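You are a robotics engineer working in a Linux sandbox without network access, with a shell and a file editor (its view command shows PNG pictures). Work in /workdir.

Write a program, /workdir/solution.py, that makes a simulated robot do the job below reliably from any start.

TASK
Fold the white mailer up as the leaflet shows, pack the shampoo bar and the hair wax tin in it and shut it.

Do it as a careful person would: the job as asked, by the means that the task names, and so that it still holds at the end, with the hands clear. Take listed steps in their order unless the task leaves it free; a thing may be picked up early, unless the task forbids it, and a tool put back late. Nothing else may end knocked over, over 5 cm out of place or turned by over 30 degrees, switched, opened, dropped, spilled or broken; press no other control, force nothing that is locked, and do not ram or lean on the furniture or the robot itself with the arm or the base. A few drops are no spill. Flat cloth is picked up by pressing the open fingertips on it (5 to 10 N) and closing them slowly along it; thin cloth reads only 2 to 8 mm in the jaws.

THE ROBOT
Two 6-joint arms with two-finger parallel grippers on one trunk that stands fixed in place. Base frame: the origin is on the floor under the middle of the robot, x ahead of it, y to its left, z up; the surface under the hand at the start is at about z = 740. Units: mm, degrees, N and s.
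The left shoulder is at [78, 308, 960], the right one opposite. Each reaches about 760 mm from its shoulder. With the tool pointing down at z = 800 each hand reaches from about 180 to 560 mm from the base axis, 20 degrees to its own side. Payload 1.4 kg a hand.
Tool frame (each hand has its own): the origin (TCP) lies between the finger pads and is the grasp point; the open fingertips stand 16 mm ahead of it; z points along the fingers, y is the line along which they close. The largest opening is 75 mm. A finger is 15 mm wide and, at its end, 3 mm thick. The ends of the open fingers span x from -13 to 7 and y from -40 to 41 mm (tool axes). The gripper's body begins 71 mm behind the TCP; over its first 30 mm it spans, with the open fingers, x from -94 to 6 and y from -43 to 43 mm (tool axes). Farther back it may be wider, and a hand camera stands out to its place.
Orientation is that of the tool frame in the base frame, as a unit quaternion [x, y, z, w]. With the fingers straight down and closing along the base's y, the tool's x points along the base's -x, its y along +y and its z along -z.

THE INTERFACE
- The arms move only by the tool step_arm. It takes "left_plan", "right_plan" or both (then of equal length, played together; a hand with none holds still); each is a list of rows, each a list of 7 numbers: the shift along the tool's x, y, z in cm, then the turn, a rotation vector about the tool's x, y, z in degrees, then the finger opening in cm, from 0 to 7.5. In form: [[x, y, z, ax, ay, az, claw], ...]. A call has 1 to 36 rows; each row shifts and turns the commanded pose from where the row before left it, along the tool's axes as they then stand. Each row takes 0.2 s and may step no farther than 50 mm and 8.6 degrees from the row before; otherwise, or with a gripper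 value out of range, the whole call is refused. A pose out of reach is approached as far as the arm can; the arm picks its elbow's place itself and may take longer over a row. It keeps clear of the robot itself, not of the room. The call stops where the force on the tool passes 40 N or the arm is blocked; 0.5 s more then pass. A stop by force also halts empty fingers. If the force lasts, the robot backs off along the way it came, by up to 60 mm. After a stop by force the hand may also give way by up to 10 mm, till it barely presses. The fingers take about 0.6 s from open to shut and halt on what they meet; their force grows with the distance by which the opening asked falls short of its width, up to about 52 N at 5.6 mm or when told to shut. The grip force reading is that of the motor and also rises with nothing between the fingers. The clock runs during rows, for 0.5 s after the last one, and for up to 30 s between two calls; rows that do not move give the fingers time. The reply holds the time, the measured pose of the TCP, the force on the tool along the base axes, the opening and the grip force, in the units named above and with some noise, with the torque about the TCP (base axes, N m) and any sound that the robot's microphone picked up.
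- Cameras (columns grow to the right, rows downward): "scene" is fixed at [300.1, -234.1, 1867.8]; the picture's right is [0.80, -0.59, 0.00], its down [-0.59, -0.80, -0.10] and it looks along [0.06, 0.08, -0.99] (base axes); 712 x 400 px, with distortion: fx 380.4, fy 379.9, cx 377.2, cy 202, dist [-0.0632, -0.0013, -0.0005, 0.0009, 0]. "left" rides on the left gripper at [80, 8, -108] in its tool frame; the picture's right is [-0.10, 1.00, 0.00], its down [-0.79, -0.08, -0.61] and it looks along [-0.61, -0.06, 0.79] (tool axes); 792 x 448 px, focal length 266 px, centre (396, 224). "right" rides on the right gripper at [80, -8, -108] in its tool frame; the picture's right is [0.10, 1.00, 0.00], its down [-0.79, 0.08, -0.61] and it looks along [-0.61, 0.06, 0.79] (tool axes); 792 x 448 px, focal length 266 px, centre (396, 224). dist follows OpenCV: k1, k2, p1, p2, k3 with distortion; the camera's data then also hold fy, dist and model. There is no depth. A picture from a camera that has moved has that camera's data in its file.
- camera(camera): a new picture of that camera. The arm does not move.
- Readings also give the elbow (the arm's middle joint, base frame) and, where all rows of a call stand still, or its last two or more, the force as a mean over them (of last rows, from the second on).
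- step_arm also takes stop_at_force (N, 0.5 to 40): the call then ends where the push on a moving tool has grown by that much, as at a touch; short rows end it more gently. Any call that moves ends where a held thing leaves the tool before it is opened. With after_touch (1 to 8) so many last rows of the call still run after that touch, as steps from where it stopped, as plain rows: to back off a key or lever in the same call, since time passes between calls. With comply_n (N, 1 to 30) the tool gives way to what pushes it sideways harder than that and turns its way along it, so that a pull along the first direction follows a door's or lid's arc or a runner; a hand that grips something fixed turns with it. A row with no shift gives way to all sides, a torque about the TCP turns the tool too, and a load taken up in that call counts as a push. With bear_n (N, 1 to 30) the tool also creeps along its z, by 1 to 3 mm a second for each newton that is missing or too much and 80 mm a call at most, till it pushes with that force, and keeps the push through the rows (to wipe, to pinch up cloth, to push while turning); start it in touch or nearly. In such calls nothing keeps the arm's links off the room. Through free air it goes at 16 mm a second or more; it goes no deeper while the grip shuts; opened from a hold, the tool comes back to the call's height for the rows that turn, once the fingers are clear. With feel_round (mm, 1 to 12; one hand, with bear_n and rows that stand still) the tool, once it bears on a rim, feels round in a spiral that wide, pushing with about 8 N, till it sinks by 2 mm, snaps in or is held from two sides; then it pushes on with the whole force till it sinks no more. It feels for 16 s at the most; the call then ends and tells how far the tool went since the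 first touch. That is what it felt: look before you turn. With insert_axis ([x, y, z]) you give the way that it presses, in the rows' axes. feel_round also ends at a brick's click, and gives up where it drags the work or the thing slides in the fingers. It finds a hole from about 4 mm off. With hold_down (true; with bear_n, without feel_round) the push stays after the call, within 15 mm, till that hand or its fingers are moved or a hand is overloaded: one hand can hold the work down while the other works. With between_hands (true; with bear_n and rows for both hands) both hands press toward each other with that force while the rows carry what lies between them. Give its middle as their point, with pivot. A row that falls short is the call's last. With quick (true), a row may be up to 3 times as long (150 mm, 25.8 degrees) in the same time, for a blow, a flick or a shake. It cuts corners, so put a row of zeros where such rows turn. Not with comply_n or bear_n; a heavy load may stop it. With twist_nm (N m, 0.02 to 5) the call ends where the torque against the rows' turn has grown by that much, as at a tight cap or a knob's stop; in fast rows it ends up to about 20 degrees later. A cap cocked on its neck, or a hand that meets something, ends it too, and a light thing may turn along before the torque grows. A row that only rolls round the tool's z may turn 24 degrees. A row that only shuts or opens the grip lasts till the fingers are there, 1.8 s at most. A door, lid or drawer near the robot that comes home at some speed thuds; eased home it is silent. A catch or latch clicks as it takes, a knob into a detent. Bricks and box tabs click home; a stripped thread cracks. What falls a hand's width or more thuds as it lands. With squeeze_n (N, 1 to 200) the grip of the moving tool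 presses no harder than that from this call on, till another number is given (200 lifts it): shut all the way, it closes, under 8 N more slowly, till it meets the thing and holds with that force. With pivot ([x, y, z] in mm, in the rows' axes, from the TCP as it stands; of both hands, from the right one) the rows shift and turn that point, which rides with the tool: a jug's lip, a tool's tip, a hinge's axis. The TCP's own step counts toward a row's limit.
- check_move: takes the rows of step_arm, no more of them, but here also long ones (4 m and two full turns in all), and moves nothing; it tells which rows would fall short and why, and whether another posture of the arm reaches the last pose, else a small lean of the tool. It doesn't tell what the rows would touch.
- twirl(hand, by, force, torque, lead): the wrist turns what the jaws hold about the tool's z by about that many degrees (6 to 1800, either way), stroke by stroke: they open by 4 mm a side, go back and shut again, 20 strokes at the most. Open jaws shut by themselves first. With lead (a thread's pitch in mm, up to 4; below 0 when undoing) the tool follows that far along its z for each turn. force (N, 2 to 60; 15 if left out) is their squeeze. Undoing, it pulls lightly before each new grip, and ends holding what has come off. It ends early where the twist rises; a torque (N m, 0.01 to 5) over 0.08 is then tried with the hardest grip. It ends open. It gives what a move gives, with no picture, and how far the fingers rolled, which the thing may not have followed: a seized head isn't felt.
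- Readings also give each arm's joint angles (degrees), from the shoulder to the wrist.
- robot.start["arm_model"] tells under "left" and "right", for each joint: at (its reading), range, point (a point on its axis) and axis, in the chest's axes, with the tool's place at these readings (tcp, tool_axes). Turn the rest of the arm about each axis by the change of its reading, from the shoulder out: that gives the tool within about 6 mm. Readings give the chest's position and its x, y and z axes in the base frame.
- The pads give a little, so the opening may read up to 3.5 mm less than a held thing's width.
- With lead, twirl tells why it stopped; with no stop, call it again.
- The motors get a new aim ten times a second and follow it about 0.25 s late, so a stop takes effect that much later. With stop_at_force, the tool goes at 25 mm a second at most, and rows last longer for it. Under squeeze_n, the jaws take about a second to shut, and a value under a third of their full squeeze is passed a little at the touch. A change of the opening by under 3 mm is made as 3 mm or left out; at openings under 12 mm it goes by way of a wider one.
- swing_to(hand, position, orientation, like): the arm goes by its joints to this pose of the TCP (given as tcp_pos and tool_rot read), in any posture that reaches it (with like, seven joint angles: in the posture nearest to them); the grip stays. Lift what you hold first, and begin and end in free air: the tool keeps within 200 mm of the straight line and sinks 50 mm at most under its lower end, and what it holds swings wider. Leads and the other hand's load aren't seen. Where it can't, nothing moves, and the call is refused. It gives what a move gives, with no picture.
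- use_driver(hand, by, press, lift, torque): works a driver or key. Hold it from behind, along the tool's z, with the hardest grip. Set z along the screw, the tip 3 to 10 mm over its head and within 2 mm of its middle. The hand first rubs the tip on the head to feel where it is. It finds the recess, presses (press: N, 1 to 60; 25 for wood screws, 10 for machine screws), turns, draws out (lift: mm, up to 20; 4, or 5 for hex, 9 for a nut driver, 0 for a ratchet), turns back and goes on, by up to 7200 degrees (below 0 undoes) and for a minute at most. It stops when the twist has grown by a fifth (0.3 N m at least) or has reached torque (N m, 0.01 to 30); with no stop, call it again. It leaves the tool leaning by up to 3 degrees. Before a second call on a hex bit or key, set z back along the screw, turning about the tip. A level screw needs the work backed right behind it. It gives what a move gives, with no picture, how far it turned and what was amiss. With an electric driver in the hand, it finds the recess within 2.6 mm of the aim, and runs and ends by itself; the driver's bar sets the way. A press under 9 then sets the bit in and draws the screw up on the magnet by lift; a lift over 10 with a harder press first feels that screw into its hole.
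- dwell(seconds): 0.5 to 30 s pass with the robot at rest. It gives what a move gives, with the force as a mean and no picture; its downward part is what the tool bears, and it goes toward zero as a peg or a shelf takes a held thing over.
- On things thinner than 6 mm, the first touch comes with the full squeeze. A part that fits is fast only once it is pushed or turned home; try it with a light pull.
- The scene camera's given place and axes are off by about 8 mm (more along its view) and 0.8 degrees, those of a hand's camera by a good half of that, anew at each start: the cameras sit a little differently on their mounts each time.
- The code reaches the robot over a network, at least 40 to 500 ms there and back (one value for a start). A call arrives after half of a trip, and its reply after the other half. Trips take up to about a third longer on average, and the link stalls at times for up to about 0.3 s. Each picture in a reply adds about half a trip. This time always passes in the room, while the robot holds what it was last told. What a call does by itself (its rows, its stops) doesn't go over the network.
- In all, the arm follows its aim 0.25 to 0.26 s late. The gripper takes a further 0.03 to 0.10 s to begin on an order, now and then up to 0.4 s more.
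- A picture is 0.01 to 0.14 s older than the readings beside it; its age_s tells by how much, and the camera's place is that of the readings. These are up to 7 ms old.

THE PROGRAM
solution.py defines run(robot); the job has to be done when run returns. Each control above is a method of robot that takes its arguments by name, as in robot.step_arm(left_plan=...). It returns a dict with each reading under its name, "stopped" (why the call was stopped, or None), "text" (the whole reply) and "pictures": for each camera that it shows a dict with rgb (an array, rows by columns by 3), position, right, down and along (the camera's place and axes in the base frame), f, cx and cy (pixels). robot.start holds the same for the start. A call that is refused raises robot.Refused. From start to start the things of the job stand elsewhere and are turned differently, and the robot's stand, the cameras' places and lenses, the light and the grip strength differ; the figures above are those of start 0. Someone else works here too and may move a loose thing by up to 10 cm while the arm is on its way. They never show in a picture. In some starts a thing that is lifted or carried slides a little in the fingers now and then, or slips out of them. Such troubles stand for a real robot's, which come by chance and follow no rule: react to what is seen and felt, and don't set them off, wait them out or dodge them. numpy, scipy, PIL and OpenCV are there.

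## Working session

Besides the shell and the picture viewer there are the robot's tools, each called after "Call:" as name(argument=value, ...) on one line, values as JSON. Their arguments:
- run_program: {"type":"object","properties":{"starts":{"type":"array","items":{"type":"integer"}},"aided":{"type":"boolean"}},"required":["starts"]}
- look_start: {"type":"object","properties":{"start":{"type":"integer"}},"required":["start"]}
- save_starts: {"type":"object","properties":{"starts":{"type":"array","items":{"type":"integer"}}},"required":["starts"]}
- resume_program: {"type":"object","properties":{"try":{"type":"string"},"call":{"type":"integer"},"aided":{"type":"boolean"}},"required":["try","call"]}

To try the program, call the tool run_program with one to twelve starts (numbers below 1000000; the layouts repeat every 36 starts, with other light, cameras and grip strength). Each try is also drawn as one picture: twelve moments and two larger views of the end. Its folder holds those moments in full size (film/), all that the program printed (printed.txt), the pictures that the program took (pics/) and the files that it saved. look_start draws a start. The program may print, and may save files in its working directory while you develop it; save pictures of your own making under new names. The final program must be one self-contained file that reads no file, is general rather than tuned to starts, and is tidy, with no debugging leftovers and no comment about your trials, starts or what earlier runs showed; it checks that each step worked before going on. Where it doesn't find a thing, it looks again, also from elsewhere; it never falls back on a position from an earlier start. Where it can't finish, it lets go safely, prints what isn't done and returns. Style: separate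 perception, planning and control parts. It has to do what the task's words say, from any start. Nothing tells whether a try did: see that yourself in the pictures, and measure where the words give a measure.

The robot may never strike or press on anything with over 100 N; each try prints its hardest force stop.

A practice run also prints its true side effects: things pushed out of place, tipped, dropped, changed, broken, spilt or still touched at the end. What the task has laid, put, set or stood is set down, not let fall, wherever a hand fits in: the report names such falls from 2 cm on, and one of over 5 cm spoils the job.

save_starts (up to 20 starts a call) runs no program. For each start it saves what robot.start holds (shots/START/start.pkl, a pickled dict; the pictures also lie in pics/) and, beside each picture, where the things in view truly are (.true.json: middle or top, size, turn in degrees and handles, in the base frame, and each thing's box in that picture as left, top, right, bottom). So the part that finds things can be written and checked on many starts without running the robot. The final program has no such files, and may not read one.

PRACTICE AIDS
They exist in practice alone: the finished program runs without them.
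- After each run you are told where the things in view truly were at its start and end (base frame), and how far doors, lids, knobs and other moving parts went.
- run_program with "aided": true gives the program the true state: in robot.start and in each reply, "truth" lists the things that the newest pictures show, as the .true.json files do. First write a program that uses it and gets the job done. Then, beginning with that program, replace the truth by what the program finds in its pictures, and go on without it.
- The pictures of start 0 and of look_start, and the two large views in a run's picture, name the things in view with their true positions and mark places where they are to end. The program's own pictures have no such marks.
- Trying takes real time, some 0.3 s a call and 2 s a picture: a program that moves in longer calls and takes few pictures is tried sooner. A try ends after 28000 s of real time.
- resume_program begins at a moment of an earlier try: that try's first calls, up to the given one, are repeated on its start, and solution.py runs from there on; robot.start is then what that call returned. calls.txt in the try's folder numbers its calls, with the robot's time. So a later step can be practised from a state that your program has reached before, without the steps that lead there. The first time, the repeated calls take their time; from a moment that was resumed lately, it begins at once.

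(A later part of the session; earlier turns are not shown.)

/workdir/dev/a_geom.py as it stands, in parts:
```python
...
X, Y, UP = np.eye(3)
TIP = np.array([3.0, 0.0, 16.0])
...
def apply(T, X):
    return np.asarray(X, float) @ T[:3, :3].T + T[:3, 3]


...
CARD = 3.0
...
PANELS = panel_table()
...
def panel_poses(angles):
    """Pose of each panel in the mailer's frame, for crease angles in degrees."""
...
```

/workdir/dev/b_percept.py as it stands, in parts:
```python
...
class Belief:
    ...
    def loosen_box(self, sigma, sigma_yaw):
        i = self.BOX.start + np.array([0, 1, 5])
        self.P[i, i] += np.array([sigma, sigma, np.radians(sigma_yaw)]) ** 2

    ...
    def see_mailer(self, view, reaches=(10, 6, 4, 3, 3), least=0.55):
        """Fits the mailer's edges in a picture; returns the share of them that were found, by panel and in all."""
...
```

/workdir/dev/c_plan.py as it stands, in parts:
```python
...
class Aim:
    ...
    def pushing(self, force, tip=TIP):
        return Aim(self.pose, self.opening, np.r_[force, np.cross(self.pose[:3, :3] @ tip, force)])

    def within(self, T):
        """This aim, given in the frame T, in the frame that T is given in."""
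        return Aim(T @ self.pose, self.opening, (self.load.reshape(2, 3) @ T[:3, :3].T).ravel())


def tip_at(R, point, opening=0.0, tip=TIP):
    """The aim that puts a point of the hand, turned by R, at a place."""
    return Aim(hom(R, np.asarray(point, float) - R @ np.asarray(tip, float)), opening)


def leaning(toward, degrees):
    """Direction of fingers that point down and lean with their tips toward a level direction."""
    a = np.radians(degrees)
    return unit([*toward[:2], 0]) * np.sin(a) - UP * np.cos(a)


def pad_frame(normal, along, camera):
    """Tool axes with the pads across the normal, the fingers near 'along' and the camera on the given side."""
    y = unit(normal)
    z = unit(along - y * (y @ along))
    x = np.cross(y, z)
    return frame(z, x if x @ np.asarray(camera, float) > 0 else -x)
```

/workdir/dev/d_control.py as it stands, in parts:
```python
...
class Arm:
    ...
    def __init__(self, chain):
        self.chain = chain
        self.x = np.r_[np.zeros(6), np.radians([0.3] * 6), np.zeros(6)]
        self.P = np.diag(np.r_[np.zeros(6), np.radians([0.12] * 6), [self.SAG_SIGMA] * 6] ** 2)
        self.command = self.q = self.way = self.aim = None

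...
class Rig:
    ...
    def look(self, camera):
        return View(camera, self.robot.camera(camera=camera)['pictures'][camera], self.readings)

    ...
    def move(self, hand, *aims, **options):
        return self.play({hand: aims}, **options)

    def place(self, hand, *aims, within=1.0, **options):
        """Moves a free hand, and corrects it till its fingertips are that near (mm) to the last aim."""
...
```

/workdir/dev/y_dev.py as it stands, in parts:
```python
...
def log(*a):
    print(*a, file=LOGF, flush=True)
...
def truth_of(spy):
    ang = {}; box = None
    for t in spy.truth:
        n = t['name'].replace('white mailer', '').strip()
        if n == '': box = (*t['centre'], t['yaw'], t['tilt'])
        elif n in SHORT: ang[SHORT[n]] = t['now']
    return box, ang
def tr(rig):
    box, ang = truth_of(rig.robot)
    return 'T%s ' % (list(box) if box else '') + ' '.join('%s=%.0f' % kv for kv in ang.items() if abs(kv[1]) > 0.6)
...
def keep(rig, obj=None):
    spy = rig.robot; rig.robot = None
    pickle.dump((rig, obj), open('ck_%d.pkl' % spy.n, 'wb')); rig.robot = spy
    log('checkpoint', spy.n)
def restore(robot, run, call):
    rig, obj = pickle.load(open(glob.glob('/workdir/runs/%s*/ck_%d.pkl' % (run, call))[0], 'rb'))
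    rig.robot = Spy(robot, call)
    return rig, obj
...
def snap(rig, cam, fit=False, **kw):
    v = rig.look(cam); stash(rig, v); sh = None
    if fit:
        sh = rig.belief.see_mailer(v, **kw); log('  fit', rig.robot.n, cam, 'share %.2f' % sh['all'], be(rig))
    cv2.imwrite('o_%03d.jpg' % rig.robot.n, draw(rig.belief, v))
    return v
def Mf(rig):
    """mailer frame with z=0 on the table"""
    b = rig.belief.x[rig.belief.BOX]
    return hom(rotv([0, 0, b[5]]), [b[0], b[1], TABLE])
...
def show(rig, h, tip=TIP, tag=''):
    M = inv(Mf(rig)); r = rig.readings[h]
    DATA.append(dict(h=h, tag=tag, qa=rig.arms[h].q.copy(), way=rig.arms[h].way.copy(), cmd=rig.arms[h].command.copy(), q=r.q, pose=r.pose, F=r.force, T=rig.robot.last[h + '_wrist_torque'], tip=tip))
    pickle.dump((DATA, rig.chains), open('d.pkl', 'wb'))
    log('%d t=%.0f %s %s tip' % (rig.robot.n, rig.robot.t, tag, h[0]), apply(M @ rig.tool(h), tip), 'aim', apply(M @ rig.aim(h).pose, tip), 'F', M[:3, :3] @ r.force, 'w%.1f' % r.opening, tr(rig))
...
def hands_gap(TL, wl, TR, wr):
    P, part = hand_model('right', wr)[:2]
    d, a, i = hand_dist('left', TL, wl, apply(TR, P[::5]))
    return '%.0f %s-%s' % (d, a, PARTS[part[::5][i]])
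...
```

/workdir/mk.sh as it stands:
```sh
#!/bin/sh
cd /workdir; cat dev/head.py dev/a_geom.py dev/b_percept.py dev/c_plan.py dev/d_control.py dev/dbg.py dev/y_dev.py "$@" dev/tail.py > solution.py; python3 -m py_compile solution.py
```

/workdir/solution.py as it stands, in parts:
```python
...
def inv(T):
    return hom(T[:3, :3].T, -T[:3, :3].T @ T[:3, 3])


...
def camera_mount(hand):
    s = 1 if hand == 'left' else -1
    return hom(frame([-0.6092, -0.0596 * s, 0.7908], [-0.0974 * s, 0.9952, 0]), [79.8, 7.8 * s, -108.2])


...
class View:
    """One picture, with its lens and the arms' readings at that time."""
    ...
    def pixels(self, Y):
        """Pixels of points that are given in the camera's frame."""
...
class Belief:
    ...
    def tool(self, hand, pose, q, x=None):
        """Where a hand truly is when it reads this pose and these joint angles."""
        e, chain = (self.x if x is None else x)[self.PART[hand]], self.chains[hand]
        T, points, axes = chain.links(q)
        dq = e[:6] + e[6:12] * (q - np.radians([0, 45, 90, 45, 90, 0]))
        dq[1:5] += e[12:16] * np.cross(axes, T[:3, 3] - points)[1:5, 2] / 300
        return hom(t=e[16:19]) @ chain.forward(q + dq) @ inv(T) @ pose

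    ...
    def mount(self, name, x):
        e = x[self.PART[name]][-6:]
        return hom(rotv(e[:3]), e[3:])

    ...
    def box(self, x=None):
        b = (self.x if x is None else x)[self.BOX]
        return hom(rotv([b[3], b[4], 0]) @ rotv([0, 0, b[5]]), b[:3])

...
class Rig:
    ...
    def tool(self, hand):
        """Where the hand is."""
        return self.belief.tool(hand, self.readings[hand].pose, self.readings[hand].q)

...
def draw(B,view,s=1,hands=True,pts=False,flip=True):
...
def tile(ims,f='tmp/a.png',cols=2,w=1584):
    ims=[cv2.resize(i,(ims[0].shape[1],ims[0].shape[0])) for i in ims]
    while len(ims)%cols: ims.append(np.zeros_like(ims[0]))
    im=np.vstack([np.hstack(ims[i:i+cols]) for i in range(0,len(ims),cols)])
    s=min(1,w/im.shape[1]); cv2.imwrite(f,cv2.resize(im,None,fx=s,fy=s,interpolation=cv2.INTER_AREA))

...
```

Call:
run_program(starts=[26], aided=true)

```text
start 26: the program ran to its end; ended at 101 s after 60 calls; force stops 0; side effects: none; picture: runs/022_start26/film.png
truly, at the start (base frame, mm): white mailer middle [343.0, -45.0, 741.0], turned -167.0 degrees; shampoo bar middle [443.0, 338.0, 750.0], turned 104.0 degrees; white mailer inside top [344.0, -49.0, 743.0], turned -167.0 degrees; hair wax tin middle [366.0, -389.0, 749.0], turned 51.0 degrees; white mailer front wall middle [325.0, 35.0, 741.0], turned to 0.0 degrees (shut 90.0, open 0.0); white mailer left front ear middle [425.0, 56.0, 741.0], turned to -0.0 degrees (shut 90.0, open 0.0); white mailer right front ear middle [225.0, 12.0, 741.0], turned to -0.0 degrees (shut 90.0, open 0.0); white mailer lid middle [378.0, -203.0, 741.0], turned to -0.0 degrees (shut 90.0, open 0.0); white mailer right lid wing middle [286.0, -224.0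, 741.0], turned to 0.0 degrees (shut 90.0, open 0.0); white mailer tuck flap middle [395.0, -278.0, 741.0], turned to -0.0 degrees (shut 90.0, open 0.0); white mailer back wall middle [361.0, -125.0, 741.0], turned to -0.0 degrees (shut 90.0, open 0.0); white mailer right back ear middle [260.0, -146.0, 741.0], turned to 0.0 degrees (shut 90.0, open 0.0); white mailer left outer wall middle [454.0, -20.0, 741.0], turned to -0.0 degrees (shut 90.0, open 0.0); white mailer right outer wall middle [232.0, -69.0, 741.0], turned to -0.0 degrees (shut 90.0, open 0.0); white mailer left lid wing middle [470.0, -183.0, 741.0], turned to 0.0 degrees (shut 90.0, open 0.0); white mailer left wall top middle [487.0, -13.0, 741.0], turned to -0.0 degrees (shut 90.0, open 0.0)
truly, at the end (base frame, mm): white mailer middle [343.0, -45.0, 741.0], turned -167.0 degrees; shampoo bar middle [443.0, 338.0, 750.0], turned 104.0 degrees; white mailer inside top [344.0, -49.0, 743.0], turned -167.0 degrees; hair wax tin middle [366.0, -389.0, 749.0], turned 51.0 degrees; white mailer right back ear middle [260.0, -146.0, 741.0], turned to 0.0 degrees (shut 90.0, open 0.0); white mailer right lid wing middle [286.0, -224.0, 741.0], turned to 0.0 degrees (shut 90.0, open 0.0); white mailer back wall middle [361.0, -125.0, 741.0], turned to -0.0 degrees (shut 90.0, open 0.0); white mailer lid middle [378.0, -203.0, 741.0], turned to -0.0 degrees (shut 90.0, open 0.0); white mailer right outer wall middle [232.0, -69.0, 741.0], turned to -0.0 degrees (shut 90.0, open 0.0); white mailer right wall top middle [199.0, -77.0, 741.0], turned to -0.0 degrees (shut 90.0, open 0.0); white mailer front wall middle [325.0, 35.0, 741.0], turned to 0.0 degrees (shut 90.0, open 0.0); white mailer tuck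 flap middle [395.0, -278.0, 741.0], turned to -0.0 degrees (shut 90.0, open 0.0); white mailer left front ear middle [425.0, 56.0, 741.0], turned to -0.0 degrees (shut 90.0, open 0.0); white mailer right inner wall middle [166.0, -84.0, 741.0], turned to -0.0 degrees (shut 90.0, open 0.0); white mailer left lid wing middle [470.0, -183.0, 741.0], turned to 0.0 degrees (shut 90.0, open 0.0); white mailer left back ear middle [460.0, -101.0, 741.0], turned to 0.0 degrees (shut 90.0, open 0.0)
truly, parts that move: white mailer front wall turns from 90 (shut) to 0 (open) degrees: 0 at the start, 0 to 0 on the way, 0 at the end; white mailer left front ear turns from 90 (shut) to 0 (open) degrees: -0 at the start, -0 to -0 on the way, -0 at the end; white mailer right front ear turns from 90 (shut) to 0 (open) degrees: -0 at the start, -0 to -0 on the way, -0 at the end; white mailer lid turns from 90 (shut) to 0 (open) degrees: -0 at the start, -0 to -0 on the way, -0 at the end; white mailer right lid wing turns from 90 (shut) to 0 (open) degrees: 0 at the start, 0 to 0 on the way, 0 at the end; white mailer tuck flap turns from 90 (shut) to 0 (open) degrees: -0 at the start, -0 to -0 on the way, -0 at the end; white mailer back wall turns from 90 (shut) to 0 (open) degrees: -0 at the start, -0 to -0 on the way, -0 at the end; white mailer right back ear turns from 90 (shut) to 0 (open) degrees: 0 at the start, 0 to 0 on the way, 0 at the end
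```

```bash
cd /workdir; tail -42 runs/022*/log.txt | sed 's/array//g'
```

```text
right [ 0.3  0.   0.4  3.5 -0.3  2.8] [17.9 -5.5 -1.7] [-1.7 -1.4  6.2]
checkpoint 24
left f [12.  41.6 31.6 17.8 15.7 26.5 14.2  4.4  7.5 -4.9  1.4 42.4]
right f [ 26.8  36.5  26.9  21.9  26.2  28.9   2.3 -10.4  -7.6  -2.1   6.    2.8]
0 0 (([-0.3,  0.6,  2.3]), ([-0.3, -0.2, -0.3,  0.6, -0.5, -0.5])) (([ 0.4,  1. , -0.1]), ([ 0.2,  0.4, -0.5,  0.3, -0. , -0.1]))
0 0 (([-1.9,  0.8, -1.7]), ([-0.1,  0.3,  0.2,  0.1, -0.2,  0. ])) (([ 0.4, -0.4,  0.3]), ([-0.1, -0.1,  0.2, -0.2, -0.1,  0.1]))
0 20 (([ 0.5,  0.6, -1.6]), ([-0.3,  0.1,  0.3, -0.5, -0.1,  0. ])) (([1.2, 1. , 0.3]), ([ 0. ,  0.3, -0.5,  0.2,  0. , -0.1]))
0 5 (([ 0.3, -1.3,  2. ]), ([ 0.4, -0.2, -0.3,  0.2,  0.3,  0. ])) (([0.3, 0.5, 0.2]), ([ 0.1,  0.1, -0.2,  0.1,  0. ,  0.3]))
0 2 (([-0.2, -0.6,  0.1]), ([ 0. ,  0.1, -0. ,  0. , -0.2,  0. ])) (([0.6, 0.8, 0.3]), ([ 0. ,  0.3, -0.3,  0.2, -0. ,  0.2]))
0 10 (([-0.5, -0.2, -0.5]), ([ 0.2,  0.1,  0.1, -0. ,  0.2,  0.4])) (([-0.7,  0.6, -0. ]), ([ 0.2, -0.1,  0.2, -0.2,  0.1,  0.3]))
1 0 (([-0.2,  1. , -1.2]), ([-0.2, -0.2,  0.6, -0.7,  0. , -0. ])) (([-0.3,  0. ,  0.1]), ([-0. , -0. , -0. ,  0. , -0.2, -0.2]))
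1 0 (([-0. , -1.3,  0.1]), ([ 0.1,  0.2, -0.1, -0. , -0.2, -0. ])) (([-0.1, -0.2,  0.1]), ([ 0.1, -0. , -0.1,  0. ,  0.2,  0.3]))
1 20 (([0. , 0.7, 1.3]), ([-0.2,  0.1, -0.3,  0.5, -0.1, -0.1])) (([-1. , -0.3,  0.2]), ([-0.1, -0.2,  0.3, -0.1, -0.2, -0.1]))
1 5 (([-0.3, -0.8, -0.1]), ([ 0.2, -0.1,  0.1, -0. ,  0.2,  0.4])) (([ 0.3,  0.1, -0.2]), ([-0.1,  0.1, -0.1,  0. , -0. ,  0.2]))
1 2 (([-0. ,  1. , -0.9]), ([-0.2,  0.1,  0.1, -0.2, -0. , -0.3])) (([1.3, 0.6, 0.8]), ([-0.1,  0.1, -0.3,  0. , -0.1,  0.1]))
1 10 (([0.5, 0.4, 0.2]), ([-0. ,  0.1, -0.1, -0.1, -0.1, -0.3])) (([ 1.1, -0. , -0.7]), ([ 0. ,  0.4, -0.3, -0. ,  0.1, -0.2]))
2 0 (([-1.1, -1.8,  0.6]), ([ 0.3, -0.4,  0.3, -0.1, -0.1,  0.4])) (([-0.4,  0. ,  0.2]), ([-0. ,  0. , -0.1,  0.1, -0.1, -0. ]))
2 0 (([0.2, 0.7, 0.8]), ([-0. ,  0.1, -0.2,  0.2,  0.2, -0.1])) (([-0.4,  0.2,  0.1]), ([-0. ,  0.1, -0.1,  0.1, -0.1, -0. ]))
2 20 (([3.1, 0.1, 0. ]), ([-0.2,  0.3, -0.6, -0.1, -0.2, -0.2])) (([-0.2,  0.1, -0.3]), ([ 0.1,  0.2, -0.1,  0.1, -0. ,  0. ]))
2 5 (([-2.1, -0.3, -0.4]), ([ 0.1,  0.1,  0.2,  0.2, -0. ,  0.1])) (([-0.2, -0.7,  0.5]), ([ 0. , -0.1,  0. ,  0. ,  0.2,  0.1]))
2 2 (([ 0.2, -0.1, -0.2]), ([ 0. , -0.1,  0.2, -0.2, -0.1,  0.1])) (([ 0.3,  0. , -0. ]), ([-0. ,  0.2, -0.1, -0.1,  0. ,  0.2]))
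2 10 (([-0.9,  0.8, -0.4]), ([-0.2,  0. ,  0.1,  0.1, -0.1, -0. ])) (([ 0.1,  0.9, -0.3]), ([ 0.1, -0.2,  0.5, -0.8, -0.2, -0. ]))
3 0 (([-0.5,  0. ,  0.6]), ([-0. , -0.3,  0.2, -0.1, -0.1, -0.2])) (([ 0.2, -1. ,  0.5]), ([-0.1,  0.2, -0.4,  0.3,  0.1, -0.3]))
3 0 (([ 0.9, -0.2, -0.5]), ([ 0.1,  0.5, -0.3,  0.1,  0.2,  0.1])) (([ 0.5,  0.6, -0.2]), ([ 0.1, -0.1,  0. , -0.3, -0. ,  0. ]))
3 20 (([ 0.8, -0.3, -1. ]), ([-0.1, -0.1,  0.3, -0.5, -0.2,  0.1])) (([0.5, 0.1, 0.1]), ([-0. ,  0.1, -0.2,  0.1, -0.1,  0.2]))
3 5 (([-0.1,  0. , -0.9]), ([-0. ,  0.3, -0.1,  0.2, -0.1, -0.1])) (([-0.9,  0.2,  0.4]), ([ 0.1, -0. ,  0. ,  0.1, -0. ,  0. ]))
3 2 (([ 0.4, -0.8,  1.3]), ([ 0.2,  0.1, -0.4,  0.2,  0.2,  0.1])) (([-0.4,  0. ,  0.7]), ([-0. , -0.2,  0.1, -0. , -0.2, -0.3]))
3 10 (([-0.2, -0.6,  0.5]), ([ 0.1, -0.1,  0.1, -0. ,  0.1,  0.2])) (([-0.3, -0.6,  0.1]), ([-0.1,  0.1, -0.1,  0.1, -0.1, -0. ]))
4 0 (([-0.3,  0.8,  0.1]), ([-0. , -0.3,  0.3, -0.1,  0.2,  0.2])) (([ 0.6,  0. , -0. ]), ([ 0.2,  0.2, -0.3,  0.1,  0.5,  0.3]))
4 0 (([-0.6,  0.3, -0.3]), ([ 0.1,  0. ,  0. ,  0.2,  0.1, -0.1])) (([-0.6, -0.2, -0.3]), ([-0.1, -0.1,  0.3, -0.5, -0.3, -0.1]))
4 20 (([-2. , -0.2, -1.1]), ([ 0. , -0.1,  0.5, -0.3, -0.1,  0.1])) (([-0.8, -0.6, -1. ]), ([ 0. ,  0. ,  0.2, -0.2,  0. , -0.1]))
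4 5 (([ 2.2, -1.4, -0.4]), ([-0. ,  0.4, -0.3, -0.4, -0.1, -0.1])) (([-0.8,  0.4,  0.5]), ([ 0. ,  0. , -0.1,  0.2, -0.1,  0.2]))
4 2 (([-0.5,  1.2, -0.2]), ([-0.2, -0.1,  0.2, -0.1, -0. , -0.1])) (([0.6, 0.6, 0.4]), ([-0. , -0.1,  0.1, -0.4, -0.1, -0.1]))
4 10 (([ 0.1, -0.1,  0.4]), ([-0. ,  0.1, -0.2,  0.2,  0.1,  0.3])) (([-0.7,  0.5,  0.4]), ([ 0.1, -0.2,  0.2, -0.1,  0. ,  0. ]))
5 0 (([-0.6, -0.6,  0.2]), ([ 0. , -0. , -0.1,  0.2, -0.1,  0.1])) (([2.2, 0.4, 2.2]), ([-0.2,  0. , -0.4,  0.2, -0. , -0. ]))
5 0 (([ 1.7, -0.5,  0.7]), ([-0.1, -0. , -0.1, -0.3, -0.1, -0.1])) (([-0.1, -1.1,  0.4]), ([-0. , -0.3,  0.3, -0.1,  0.2,  0.1]))
5 20 (([-0.7,  0.5, -0.7]), ([-0.1, -0.2,  0.3, -0.2, -0.2, -0.2])) (([-2.3, -0.7, -1. ]), ([ 0.5, -0. ,  0.2,  0.4,  0.4,  0.4]))
5 5 (([-0.7,  0.5,  0.3]), ([-0.1, -0. , -0.1,  0.3,  0.1, -0. ])) (([ 0.5, -0.6, -1.2]), ([-0.3,  0.2,  0.3, -0.5, -0.2, -0.6]))
5 2 (([-0.2,  0. ,  0.1]), ([-0. , -0.2,  0.3, -0.3,  0. , -0.1])) (([ 0.5,  0.8, -0.2]), ([-0.1,  0.4, -0.3,  0.1, -0.2, -0.2]))
5 10 (([1. , 0.6, 0.1]), ([-0.2,  0.3, -0.2, -0.1, -0.1, -0.3])) (([0.4, 0.3, 0.4]), ([-0.2, -0.1,  0.1, -0.2, -0.2,  0. ]))
left f [19.7 25.5 24.4 22.5 27.4 23.3 -5.4  6.8 -3.4  3.7 -5.9  4.4]
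right f [ 19.7  32.1  22.3  24.7  27.5  25.6  -5.  -10.6   2.6  -7.6  -1.  -12.7]
```

```bash
cd /workdir; sed -i 's/np.radians(\[0.3\] \* 6), np.zeros(6)\]/np.radians([0.25] * 6), np.zeros(6)]/; s/np.radians(\[0.12\] \* 6)/np.radians([0.07] * 6)/' dev/d_control.py
cat >> dev/c_plan.py <<'E'


def on_panel(name, point, angles):
    """Where a point of the flat blank (z from the card's middle) comes to lie, with z from the table."""
    return apply(panel_poses(angles)[name], point) + UP * CARD / 2


def panel_axes(name, angles):
    """The directions away from a panel's crease and out of its inner face."""
    R = panel_poses(angles)[name][:3, :3]
    return R @ [*PANELS[name][2], 0], R[:, 2]
E
cat > dev/e5.py <<'E'
def run(robot):
    rig, _ = restore(robot, '022', 24)
    M = Mf(rig); cam = M[:3, :3].T @ [-1, 0, 0]
    H = lambda z, f=0: tip_at(pad_frame(Y * np.cos(0.6) - UP * np.sin(0.6), -UP, cam), [22, -10, z], 0).pushing(np.array([0, 0, -f])).within(Mf(rig))
    rig.place('right', H(60), H(20)); snap(rig, 'right', True)
    rig.move('right', H(6), H(3), H(3, 15), step=4); show(rig, 'right', TIP, 'hold')
    keep(rig)
    h = 'left'; lead, w, push = 10, 60, 4
    a = np.radians(lead)
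    R = pad_frame(Y * np.cos(a) + UP * np.sin(a), -UP, cam); tp = (3, -w / 2 * np.sign(R[1, 1]), 16)
    A = lambda p, f=(0, 0, 0): tip_at(R, p, w, tp).pushing(np.array(f, float), tp).within(M)
    rig.place(h, A([22, -122, 30]), A([22, -119, 10]))
    rig.belief.loosen_box(1, 1); v = rig.look(h); rig.belief.see_mailer(v); M = Mf(rig)
    rig.place(h, A([22, -118, 5]), step=4); show(rig, h, tp, 'above')
    rig.move(h, A([22, -118, 0]), A([22, -118, 0], (0, 0, -3)), step=3); show(rig, h, tp, 'touch')
    rig.move(h, A([22, -112, 0], (0, push, -2)), step=3); show(rig, h, tp, 'push')
    for th in (0, 5, 10, 15, 20, 25, 30, 35, 40, 45, 50):
        ang = {'front': th}; out, n = panel_axes('front', ang)
        rig.move(h, A(on_panel('front', [22, -112, -1], ang), -out * (push + th / 25) + n * min(th, 20) * 0.1), step=2); show(rig, h, tp, 'lift %d' % th)
        if th in (20, 50): snap(rig, h)
    p = on_panel('front', [22, -112, -1], ang)
    rig.move(h, A(p), A(p + out * 10), A(p + out * 10 + [0, -25, 0]), step=4); show(rig, h, tp, 'off')
    rig.robot.dwell(seconds=5); log(tr(rig))
    keep(rig)
    R = pad_frame(Y + UP, -UP, cam)
    B = lambda th, r=52, gap=0: tip_at(R, on_panel('front', [22, -51.5 - r, -3 - gap], {'front': th}), 0).within(M)
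    if truth_of(rig.robot)[1]['front'] < 8: return
    rig.place(h, tip_at(R, [22, -135, 40]).within(M), tip_at(R, [22, -125, 4]).within(M))
    rig.move(h, tip_at(R, [22, -104, 3]).within(M), step=5); show(rig, h, TIP, 'under')
    lo = 10
    for top in (70, 90, 110, 125, 135, 145):
        rig.move(h, *[B(t) for t in np.arange(lo, top + 1, 5)], step=6); show(rig, h, TIP, 'push %d' % top)
        if top == 125: snap(rig, h); snap(rig, 'right')
        lo = top - 45
        rig.move(h, *[B(t) for t in np.arange(top, lo - 1, -5)], step=6); show(rig, h, TIP, 'back')
        rig.robot.dwell(seconds=5); log('   ', tr(rig))
        if top == 125: keep(rig)
    rig.robot.dwell(seconds=30); log('   ', tr(rig))
    keep(rig)
E
./mk.sh dev/e5.py
```

```text
(no output)
```

Call:
resume_program(try="022_start26", call=24, aided=true)

```text
start 26: the program ran to its end; ended at 79 s after 26 calls; force stops 0; side effects: order box is still touched; picture: runs/023_start26/film.png
truly, at the start (base frame, mm): white mailer middle [343.0, -45.0, 741.0], turned -167.0 degrees; shampoo bar middle [443.0, 338.0, 750.0], turned 104.0 degrees; white mailer inside top [344.0, -49.0, 743.0], turned -167.0 degrees; hair wax tin middle [366.0, -389.0, 749.0], turned 51.0 degrees; white mailer front wall middle [325.0, 35.0, 741.0], turned to 0.0 degrees (shut 90.0, open 0.0); white mailer left front ear middle [425.0, 56.0, 741.0], turned to -0.0 degrees (shut 90.0, open 0.0); white mailer right front ear middle [225.0, 12.0, 741.0], turned to -0.0 degrees (shut 90.0, open 0.0); white mailer lid middle [378.0, -203.0, 741.0], turned to -0.0 degrees (shut 90.0, open 0.0); white mailer right lid wing middle [286.0, -224.0, 741.0], turned to 0.0 degrees (shut 90.0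, open 0.0); white mailer tuck flap middle [395.0, -278.0, 741.0], turned to -0.0 degrees (shut 90.0, open 0.0); white mailer back wall middle [361.0, -125.0, 741.0], turned to -0.0 degrees (shut 90.0, open 0.0); white mailer right back ear middle [260.0, -146.0, 741.0], turned to 0.0 degrees (shut 90.0, open 0.0); white mailer left outer wall middle [454.0, -20.0, 741.0], turned to -0.0 degrees (shut 90.0, open 0.0); white mailer right outer wall middle [232.0, -69.0, 741.0], turned to -0.0 degrees (shut 90.0, open 0.0); white mailer left lid wing middle [470.0, -183.0, 741.0], turned to 0.0 degrees (shut 90.0, open 0.0); white mailer left wall top middle [487.0, -13.0, 741.0], turned to -0.0 degrees (shut 90.0, open 0.0)
truly, at the end (base frame, mm): white mailer middle [343.0, -45.0, 741.0], turned -167.0 degrees; shampoo bar middle [443.0, 338.0, 750.0], turned 104.0 degrees; white mailer inside top [344.0, -49.0, 743.0], turned -167.0 degrees; hair wax tin middle [366.0, -389.0, 749.0], turned 51.0 degrees; white mailer front wall middle [325.0, 35.0, 742.0], turned to 0.2 degrees (shut 90.0, open 0.0); white mailer back wall middle [361.0, -125.0, 741.0], turned to -0.0 degrees (shut 90.0, open 0.0); white mailer right outer wall middle [232.0, -70.0, 742.0], turned to 0.0 degrees (shut 90.0, open 0.0); white mailer right front ear middle [225.0, 11.0, 742.0], turned to 0.0 degrees (shut 90.0, open 0.0); white mailer right back ear middle [260.0, -146.0, 742.0], turned to 0.0 degrees (shut 90.0, open 0.0); white mailer right wall top middle [199.0, -77.0, 742.0], turned to -0.0 degrees (shut 90.0, open 0.0); white mailer left outer wall middle [454.0, -20.0, 742.0], turned to 0.0 degrees (shut 90.0, open 0.0); white mailer left front ear middle [425.0, 56.0,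 742.0], turned to 0.0 degrees (shut 90.0, open 0.0); white mailer left back ear middle [460.0, -102.0, 742.0], turned to 0.0 degrees (shut 90.0, open 0.0); white mailer right inner wall middle [166.0, -84.0, 742.0], turned to -0.0 degrees (shut 90.0, open 0.0); white mailer lid middle [378.0, -204.0, 741.0], turned to -0.0 degrees (shut 90.0, open 0.0); white mailer left wall top middle [487.0, -13.0, 742.0], turned to -0.0 degrees (shut 90.0, open 0.0)
truly, parts that move: white mailer front wall turns from 90 (shut) to 0 (open) degrees: 0 at the start, 0 to 4.6 on the way, 0.2 at the end; white mailer left front ear turns from 90 (shut) to 0 (open) degrees: -0 at the start, -0 to -0 on the way, 0 at the end; white mailer right front ear turns from 90 (shut) to 0 (open) degrees: -0 at the start, -0 to -0 on the way, 0 at the end; white mailer lid turns from 90 (shut) to 0 (open) degrees: -0 at the start, -0 to -0 on the way, -0 at the end; white mailer right lid wing turns from 90 (shut) to 0 (open) degrees: 0 at the start, 0 to 0 on the way, 0 at the end; white mailer tuck flap turns from 90 (shut) to 0 (open) degrees: -0 at the start, -0 to -0 on the way, -0 at the end; white mailer back wall turns from 90 (shut) to 0 (open) degrees: -0 at the start, -0 to -0 on the way, -0 at the end; white mailer right back ear turns from 90 (shut) to 0 (open) degrees: 0 at the start, 0 to 0 on the way, 0 at the end
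```

```bash
cd /workdir; cat runs/023*/log.txt | cut -c1-170
```

```text
  fit 28 right share 0.93 B[342.8 -44.7 741.5 yaw -167.4 tilt 0.0] 
29 t=45 hold r tip [24.  -7.8  0.3] aim [ 22. -10.   3.] F [-1.7 -0.6 12.8] w0.0 T[343.0, -45.0, 741.0, -167.0, 0] 
checkpoint 29
33 t=52 above l tip [  22.3 -117.8    4.5] aim [  22. -118.    5.] F [-1.8  1.4  0.2] w60.0 T[343.0, -45.0, 741.0, -167.0, 0] 
34 t=54 touch l tip [  21.  -118.7    0.5] aim [  22. -118.    0.] F [ 0.8 -0.7  4.1] w60.0 T[343.0, -45.0, 741.0, -167.0, 0] 
35 t=55 push l tip [  21.2 -110.     1.4] aim [  22. -112.    0.] F [ 2.9 -6.9  1.5] w60.4 T[343.0, -45.0, 741.0, -167.0, 0] 
36 t=56 lift 0 l tip [  21.  -109.8    1.5] aim [  22.  -112.     0.5] F [-1.  -3.4 -1.2] w60.4 T[343.0, -45.0, 741.0, -167.0, 0] 
37 t=58 lift 5 l tip [  20.9 -109.2    6.5] aim [  22.  -111.9    5.8] F [-0.6 -4.  -2.6] w60.4 T[343.0, -45.0, 741.0, -167.0, 0] front=5
38 t=59 lift 10 l tip [ 12.  -85.2  19.9] aim [  22.  -111.3   11. ] F [-1.   0.1 -2.3] w60.0 T[343.0, -45.0, 741.0, -167.0, 0] 
39 t=60 lift 15 l tip [  9.5 -77.6  26.9] aim [  22.  -110.2   16.2] F [-0.8 -0.9 -0.5] w60.0 T[343.0, -45.0, 741.0, -167.0, 0] 
40 t=61 lift 20 l tip [ 10.4 -73.3  33.3] aim [  22.  -108.7   21.3] F [ 0.2 -0.6 -1. ] w60.0 T[343.0, -45.0, 741.0, -167.0, 0] 
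42 t=63 lift 25 l tip [  9.7 -69.9  38.1] aim [  22.  -106.8   26.2] F [-4.8  5.1 -2.6] w60.0 T[343.0, -45.0, 741.0, -167.0, 0] 
43 t=64 lift 30 l tip [  9.7 -67.2  42.1] aim [  22.  -104.4   30.9] F [ 2.4 -3.3 -1. ] w60.0 T[343.0, -45.0, 741.0, -167.0, 0] 
44 t=66 lift 35 l tip [ 10.3 -66.   44. ] aim [  22.  -101.6   35.4] F [-1.1 -0.9 -2.4] w60.0 T[343.0, -45.0, 741.0, -167.0, 0] 
45 t=67 lift 40 l tip [ 10.4 -63.4  47.4] aim [ 22.  -98.5  39.6] F [ 1.6 -2.1  0.1] w60.0 T[343.0, -45.0, 741.0, -167.0, 0] 
46 t=68 lift 45 l tip [ 10.9 -59.9  51.8] aim [ 22.  -95.   43.6] F [-0.3 -1.7 -1. ] w60.0 T[343.0, -45.0, 741.0, -167.0, 0] 
47 t=69 lift 50 l tip [ 10.9 -57.5  53.5] aim [ 22.  -91.2  47.2] F [ 0.9 -1.4  0.2] w60.0 T[343.0, -45.0, 741.0, -167.0, 0] 
49 t=73 off l tip [  20.5 -123.2   57.1] aim [  22.  -122.6   54.9] F [-1.4  2.   0.4] w60.0 T[343.0, -45.0, 741.0, -167.0, 0] 
T[343.0, -45.0, 741.0, -167.0, 0] 
checkpoint 50
```

```bash
cd /workdir; ls runs/021*/pics | head -30; cat > tmp/z.py <<'E'
import sys,pickle,glob; sys.path.insert(0,'/workdir')
from solution import *
ims=[]
run=sys.argv[1]
for n in sys.argv[2:]:
    v,B,t=pickle.load(open(glob.glob('runs/%s*/v_%03d.pkl'%(run,int(n)))[0],'rb'))
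    view=View.__new__(View); view.__dict__.update(v)
    f=glob.glob('runs/%s*/pics/%03d_*.png'%(run,int(n)))
    view.rgb=cv2.imread(f[0])[:,:,::-1].astype('f4') if f else v['rgb'].astype('f4'); view.blue=np.ascontiguousarray(view.rgb[...,2])
    w=view.readings[view.name].opening
    c=view.pixels(apply(inv(camera_mount(view.name)@B.mount(view.name,B.x)),[[3,-w/2,16],[3,w/2,16]]))
    T=inv(B.box())@B.tool(view.name,view.readings[view.name].pose,view.readings[view.name].q)
    k=np.argmin(apply(T,[[3,-w/2,16],[3,w/2,16]])[:,2]); u=c[k].astype(int); s=6
    a=draw(B,view,s,flip=False); b=cv2.resize(view.rgb[:,:,::-1].astype('uint8'),None,fx=s,fy=s,interpolation=cv2.INTER_CUBIC)
    for i in (b,a): ims.append(i[(u[1]-32)*s:(u[1]+32)*s,(u[0]-33)*s:(u[0]+33)*s][::-1,::-1])
tile(ims,cols=4)
E
python3 tmp/z.py 021 32 37 66 71 77 100
```

```text
037_left.json
037_left.png
041_left.json
041_left.png
047_left.json
047_left.png
052_left.json
052_left.png
056_left.json
056_left.png
062_left.json
062_left.png
066_left.json
066_left.png
070_left.json
070_left.png
076_left.json
076_left.png
079_left.json
079_left.png
083_left.json
083_left.png
089_left.json
089_left.png
093_left.json
093_left.png
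097_left.json
097_left.png
102_left.json
102_left.png
```

View /workdir/tmp/a.png

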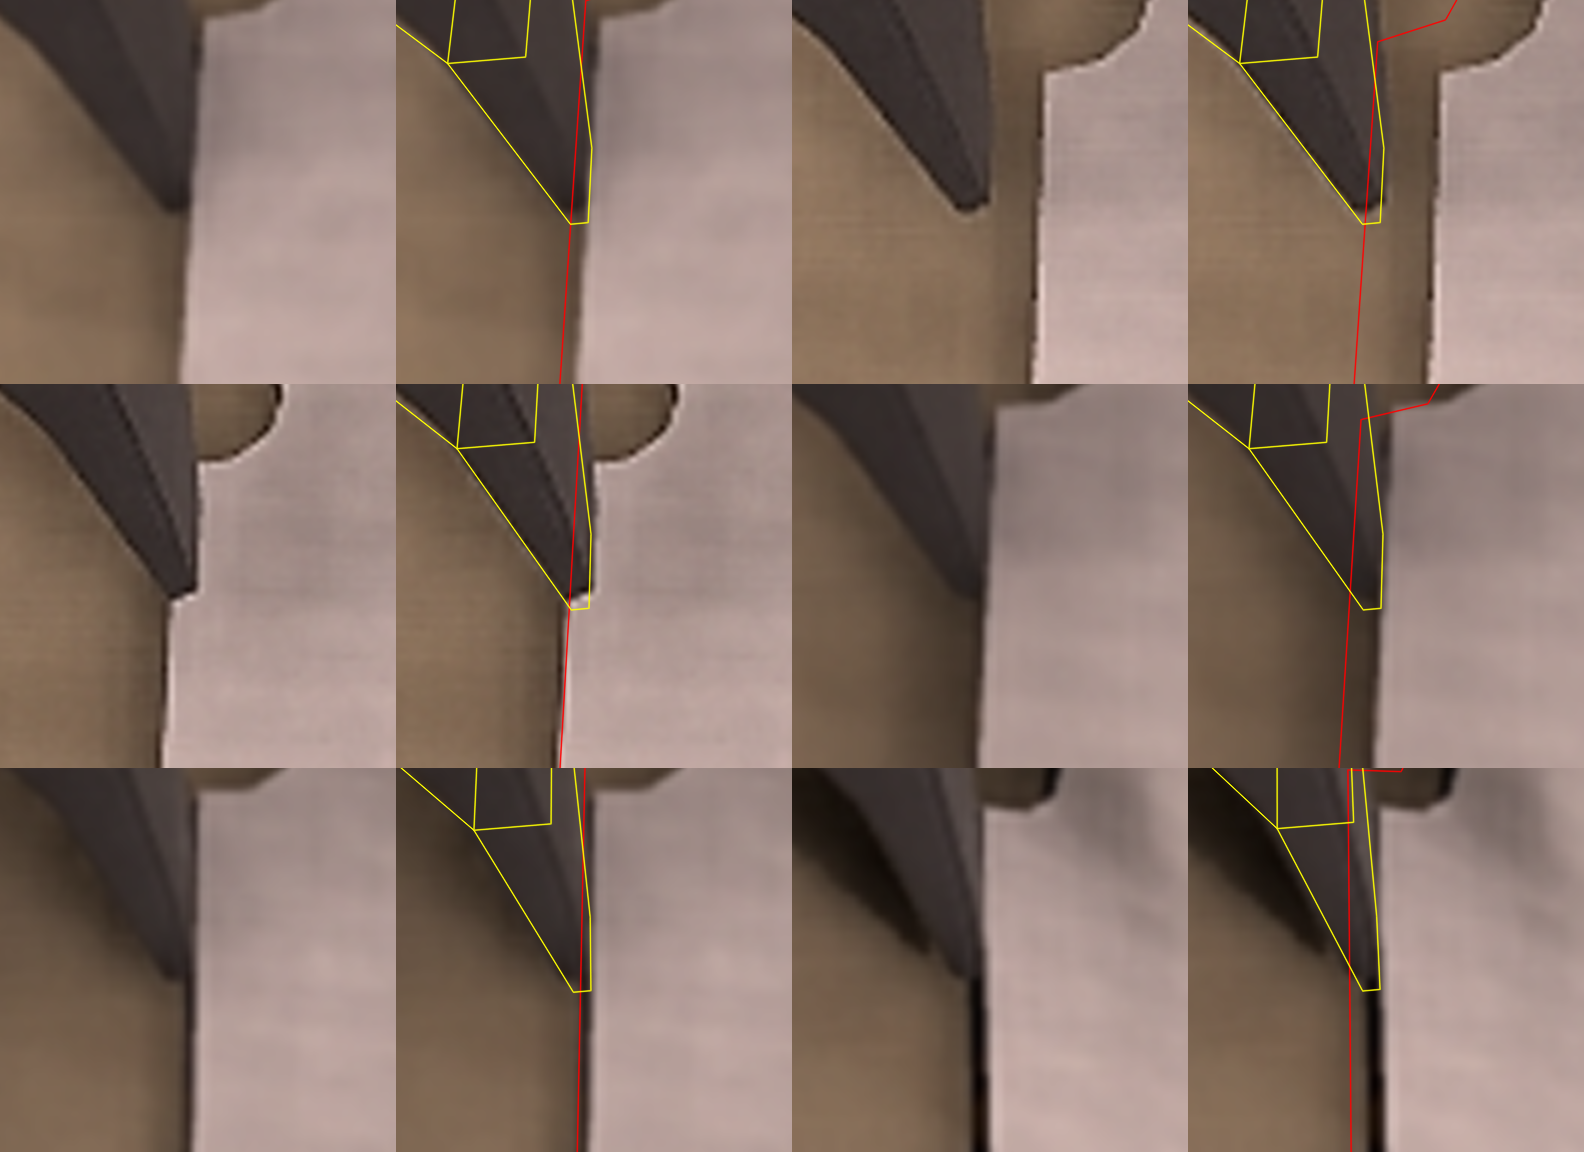

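```bash
cd /workdir; sed -i 's/    f=glob.glob(.*/    f=[]/' tmp/z.py; cat > dev/e5.py <<'E'
def run(robot):
    rig, _ = restore(robot, '022', 24)
    M = Mf(rig); cam = M[:3, :3].T @ [-1, 0, 0]
    H = lambda z, f=0: tip_at(pad_frame(Y * np.cos(0.6) - UP * np.sin(0.6), -UP, cam), [22, 0, z], 0).pushing(np.array([0, 0, -f])).within(Mf(rig))
    rig.place('right', H(60), H(20)); snap(rig, 'right', True)
    rig.move('right', H(6), H(3), H(3, 24), step=4); show(rig, 'right', TIP, 'hold')
    h = 'left'
    for lead, push, side in [(4.5, 3, 0), (4.5, 6, 0), (8, 3, 0), (8, 6, 0), (13, 3, 0), (13, 6, 0), (6, 4, 20), (6, 4, -15), (6, 9, 0)]:
        w = 74; a = np.radians(lead)
        R = pad_frame(Y * np.cos(a) + UP * np.sin(a), leaning(-cam, side), cam); tp = (3 if side == 0 else 7 if side > 0 else -1, -w / 2 * np.sign(R[1, 1]), 16)
        A = lambda p, f=(0, 0, 0): tip_at(R, p, w, tp).pushing(np.array(f, float), tp).within(M)
        log('---', lead, push, side, hands_gap(A([22, -110, 0]).pose, w, rig.tool('right'), 0))
        rig.place(h, A([22, -122, 30]), A([22, -119, 10]))
        rig.belief.loosen_box(1, 1); v = rig.look(h); rig.belief.see_mailer(v); M = Mf(rig)
        rig.move(h, A([22, -118, 1]), A([22, -118, 0], (0, 0, -3)), A([22, -112, 0], (0, 2, -3)), A([22, -112, 0], (0, push, -2)), step=3); show(rig, h, tp, 'push')
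        snap(rig, h)
        for th in np.arange(2.5, 18, 2.5):
            ang = {'front': th}; out, n = panel_axes('front', ang)
            rig.move(h, A(on_panel('front', [22, -112, -1.5], ang), -out * push + n * th * 0.1), step=1.5); show(rig, h, tp, 'lift %.1f' % th)
            if th > 4 and truth_of(rig.robot)[1]['front'] < 1.5: break
            if th == 5: snap(rig, h)
        p = apply(inv(M) @ rig.tool(h), tp)
        rig.move(h, A([22, -112, p[2] + 3]), A([22, -125, 25]), step=6); show(rig, h, tp, 'off')
        if truth_of(rig.robot)[1].get('front', 0) > 1.0: break
    keep(rig)
E
./mk.sh dev/e5.py
```

```text
(no output)
```

Call:
resume_program(try="022_start26", call=24, aided=true)

```text
start 26: the program ran to its end; ended at 190 s after 125 calls; force stops 0; side effects: order box is still touched; picture: runs/024_start26/film.png
truly, at the start (base frame, mm): white mailer middle [343.0, -45.0, 741.0], turned -167.0 degrees; shampoo bar middle [443.0, 338.0, 750.0], turned 104.0 degrees; white mailer inside top [344.0, -49.0, 743.0], turned -167.0 degrees; hair wax tin middle [366.0, -389.0, 749.0], turned 51.0 degrees; white mailer front wall middle [325.0, 35.0, 741.0], turned to 0.0 degrees (shut 90.0, open 0.0); white mailer left front ear middle [425.0, 56.0, 741.0], turned to -0.0 degrees (shut 90.0, open 0.0); white mailer right front ear middle [225.0, 12.0, 741.0], turned to -0.0 degrees (shut 90.0, open 0.0); white mailer lid middle [378.0, -203.0, 741.0], turned to -0.0 degrees (shut 90.0, open 0.0); white mailer right lid wing middle [286.0, -224.0, 741.0], turned to 0.0 degrees (shut 90.0, open 0.0); white mailer tuck flap middle [395.0, -278.0, 741.0], turned to -0.0 degrees (shut 90.0, open 0.0); white mailer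 back wall middle [361.0, -125.0, 741.0], turned to -0.0 degrees (shut 90.0, open 0.0); white mailer right back ear middle [260.0, -146.0, 741.0], turned to 0.0 degrees (shut 90.0, open 0.0); white mailer left outer wall middle [454.0, -20.0, 741.0], turned to -0.0 degrees (shut 90.0, open 0.0); white mailer right outer wall middle [232.0, -69.0, 741.0], turned to -0.0 degrees (shut 90.0, open 0.0); white mailer left lid wing middle [470.0, -183.0, 741.0], turned to 0.0 degrees (shut 90.0, open 0.0); white mailer left wall top middle [487.0, -13.0, 741.0], turned to -0.0 degrees (shut 90.0, open 0.0)
truly, at the end (base frame, mm): white mailer middle [343.0, -48.0, 741.0], turned -167.0 degrees; shampoo bar middle [443.0, 338.0, 750.0], turned 104.0 degrees; white mailer inside top [344.0, -51.0, 743.0], turned -167.0 degrees; white mailer front wall middle [326.0, 32.0, 742.0], turned to 0.0 degrees (shut 90.0, open 0.0); white mailer back wall middle [361.0, -128.0, 742.0], turned to 0.0 degrees (shut 90.0, open 0.0); white mailer right front ear middle [226.0, 9.0, 742.0], turned to 0.0 degrees (shut 90.0, open 0.0); white mailer right outer wall middle [232.0, -72.0, 742.0], turned to 0.1 degrees (shut 90.0, open 0.0); white mailer right back ear middle [261.0, -148.0, 742.0], turned to 0.0 degrees (shut 90.0, open 0.0); white mailer left front ear middle [426.0, 53.0, 742.0], turned to 0.0 degrees (shut 90.0, open 0.0); white mailer right wall top middle [199.0, -80.0, 742.0], turned to 0.0 degrees (shut 90.0, open 0.0); white mailer left outer wall middle [455.0, -23.0, 742.0], turned to 0.0 degrees (shut 90.0, open 0.0); white mailer left back ear middle [461.0, -104.0, 742.0], turned to 0.0 degrees (shut 90.0, open 0.0); white mailer lid middle [379.0, -206.0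, 742.0], turned to -0.0 degrees (shut 90.0, open 0.0); white mailer right inner wall middle [167.0, -87.0, 742.0], turned to -0.0 degrees (shut 90.0, open 0.0); white mailer left wall top middle [488.0, -15.0, 742.0], turned to -0.0 degrees (shut 90.0, open 0.0); white mailer right lid wing middle [287.0, -227.0, 742.0], turned to 0.0 degrees (shut 90.0, open 0.0)
truly, parts that move: white mailer front wall turns from 90 (shut) to 0 (open) degrees: 0 at the start, 0 to 13.4 on the way, 0 at the end; white mailer left front ear turns from 90 (shut) to 0 (open) degrees: -0 at the start, -0 to -0 on the way, 0 at the end; white mailer right front ear turns from 90 (shut) to 0 (open) degrees: -0 at the start, -0 to -0 on the way, 0 at the end; white mailer lid turns from 90 (shut) to 0 (open) degrees: -0 at the start, -0 to -0 on the way, -0 at the end; white mailer right lid wing turns from 90 (shut) to 0 (open) degrees: 0 at the start, 0 to 0 on the way, 0 at the end; white mailer tuck flap turns from 90 (shut) to 0 (open) degrees: -0 at the start, -0 to -0 on the way, -0 at the end; white mailer back wall turns from 90 (shut) to 0 (open) degrees: -0 at the start, -0 to -0 on the way, 0 at the end; white mailer right back ear turns from 90 (shut) to 0 (open) degrees: 0 at the start, 0 to 0 on the way, 0 at the end
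```

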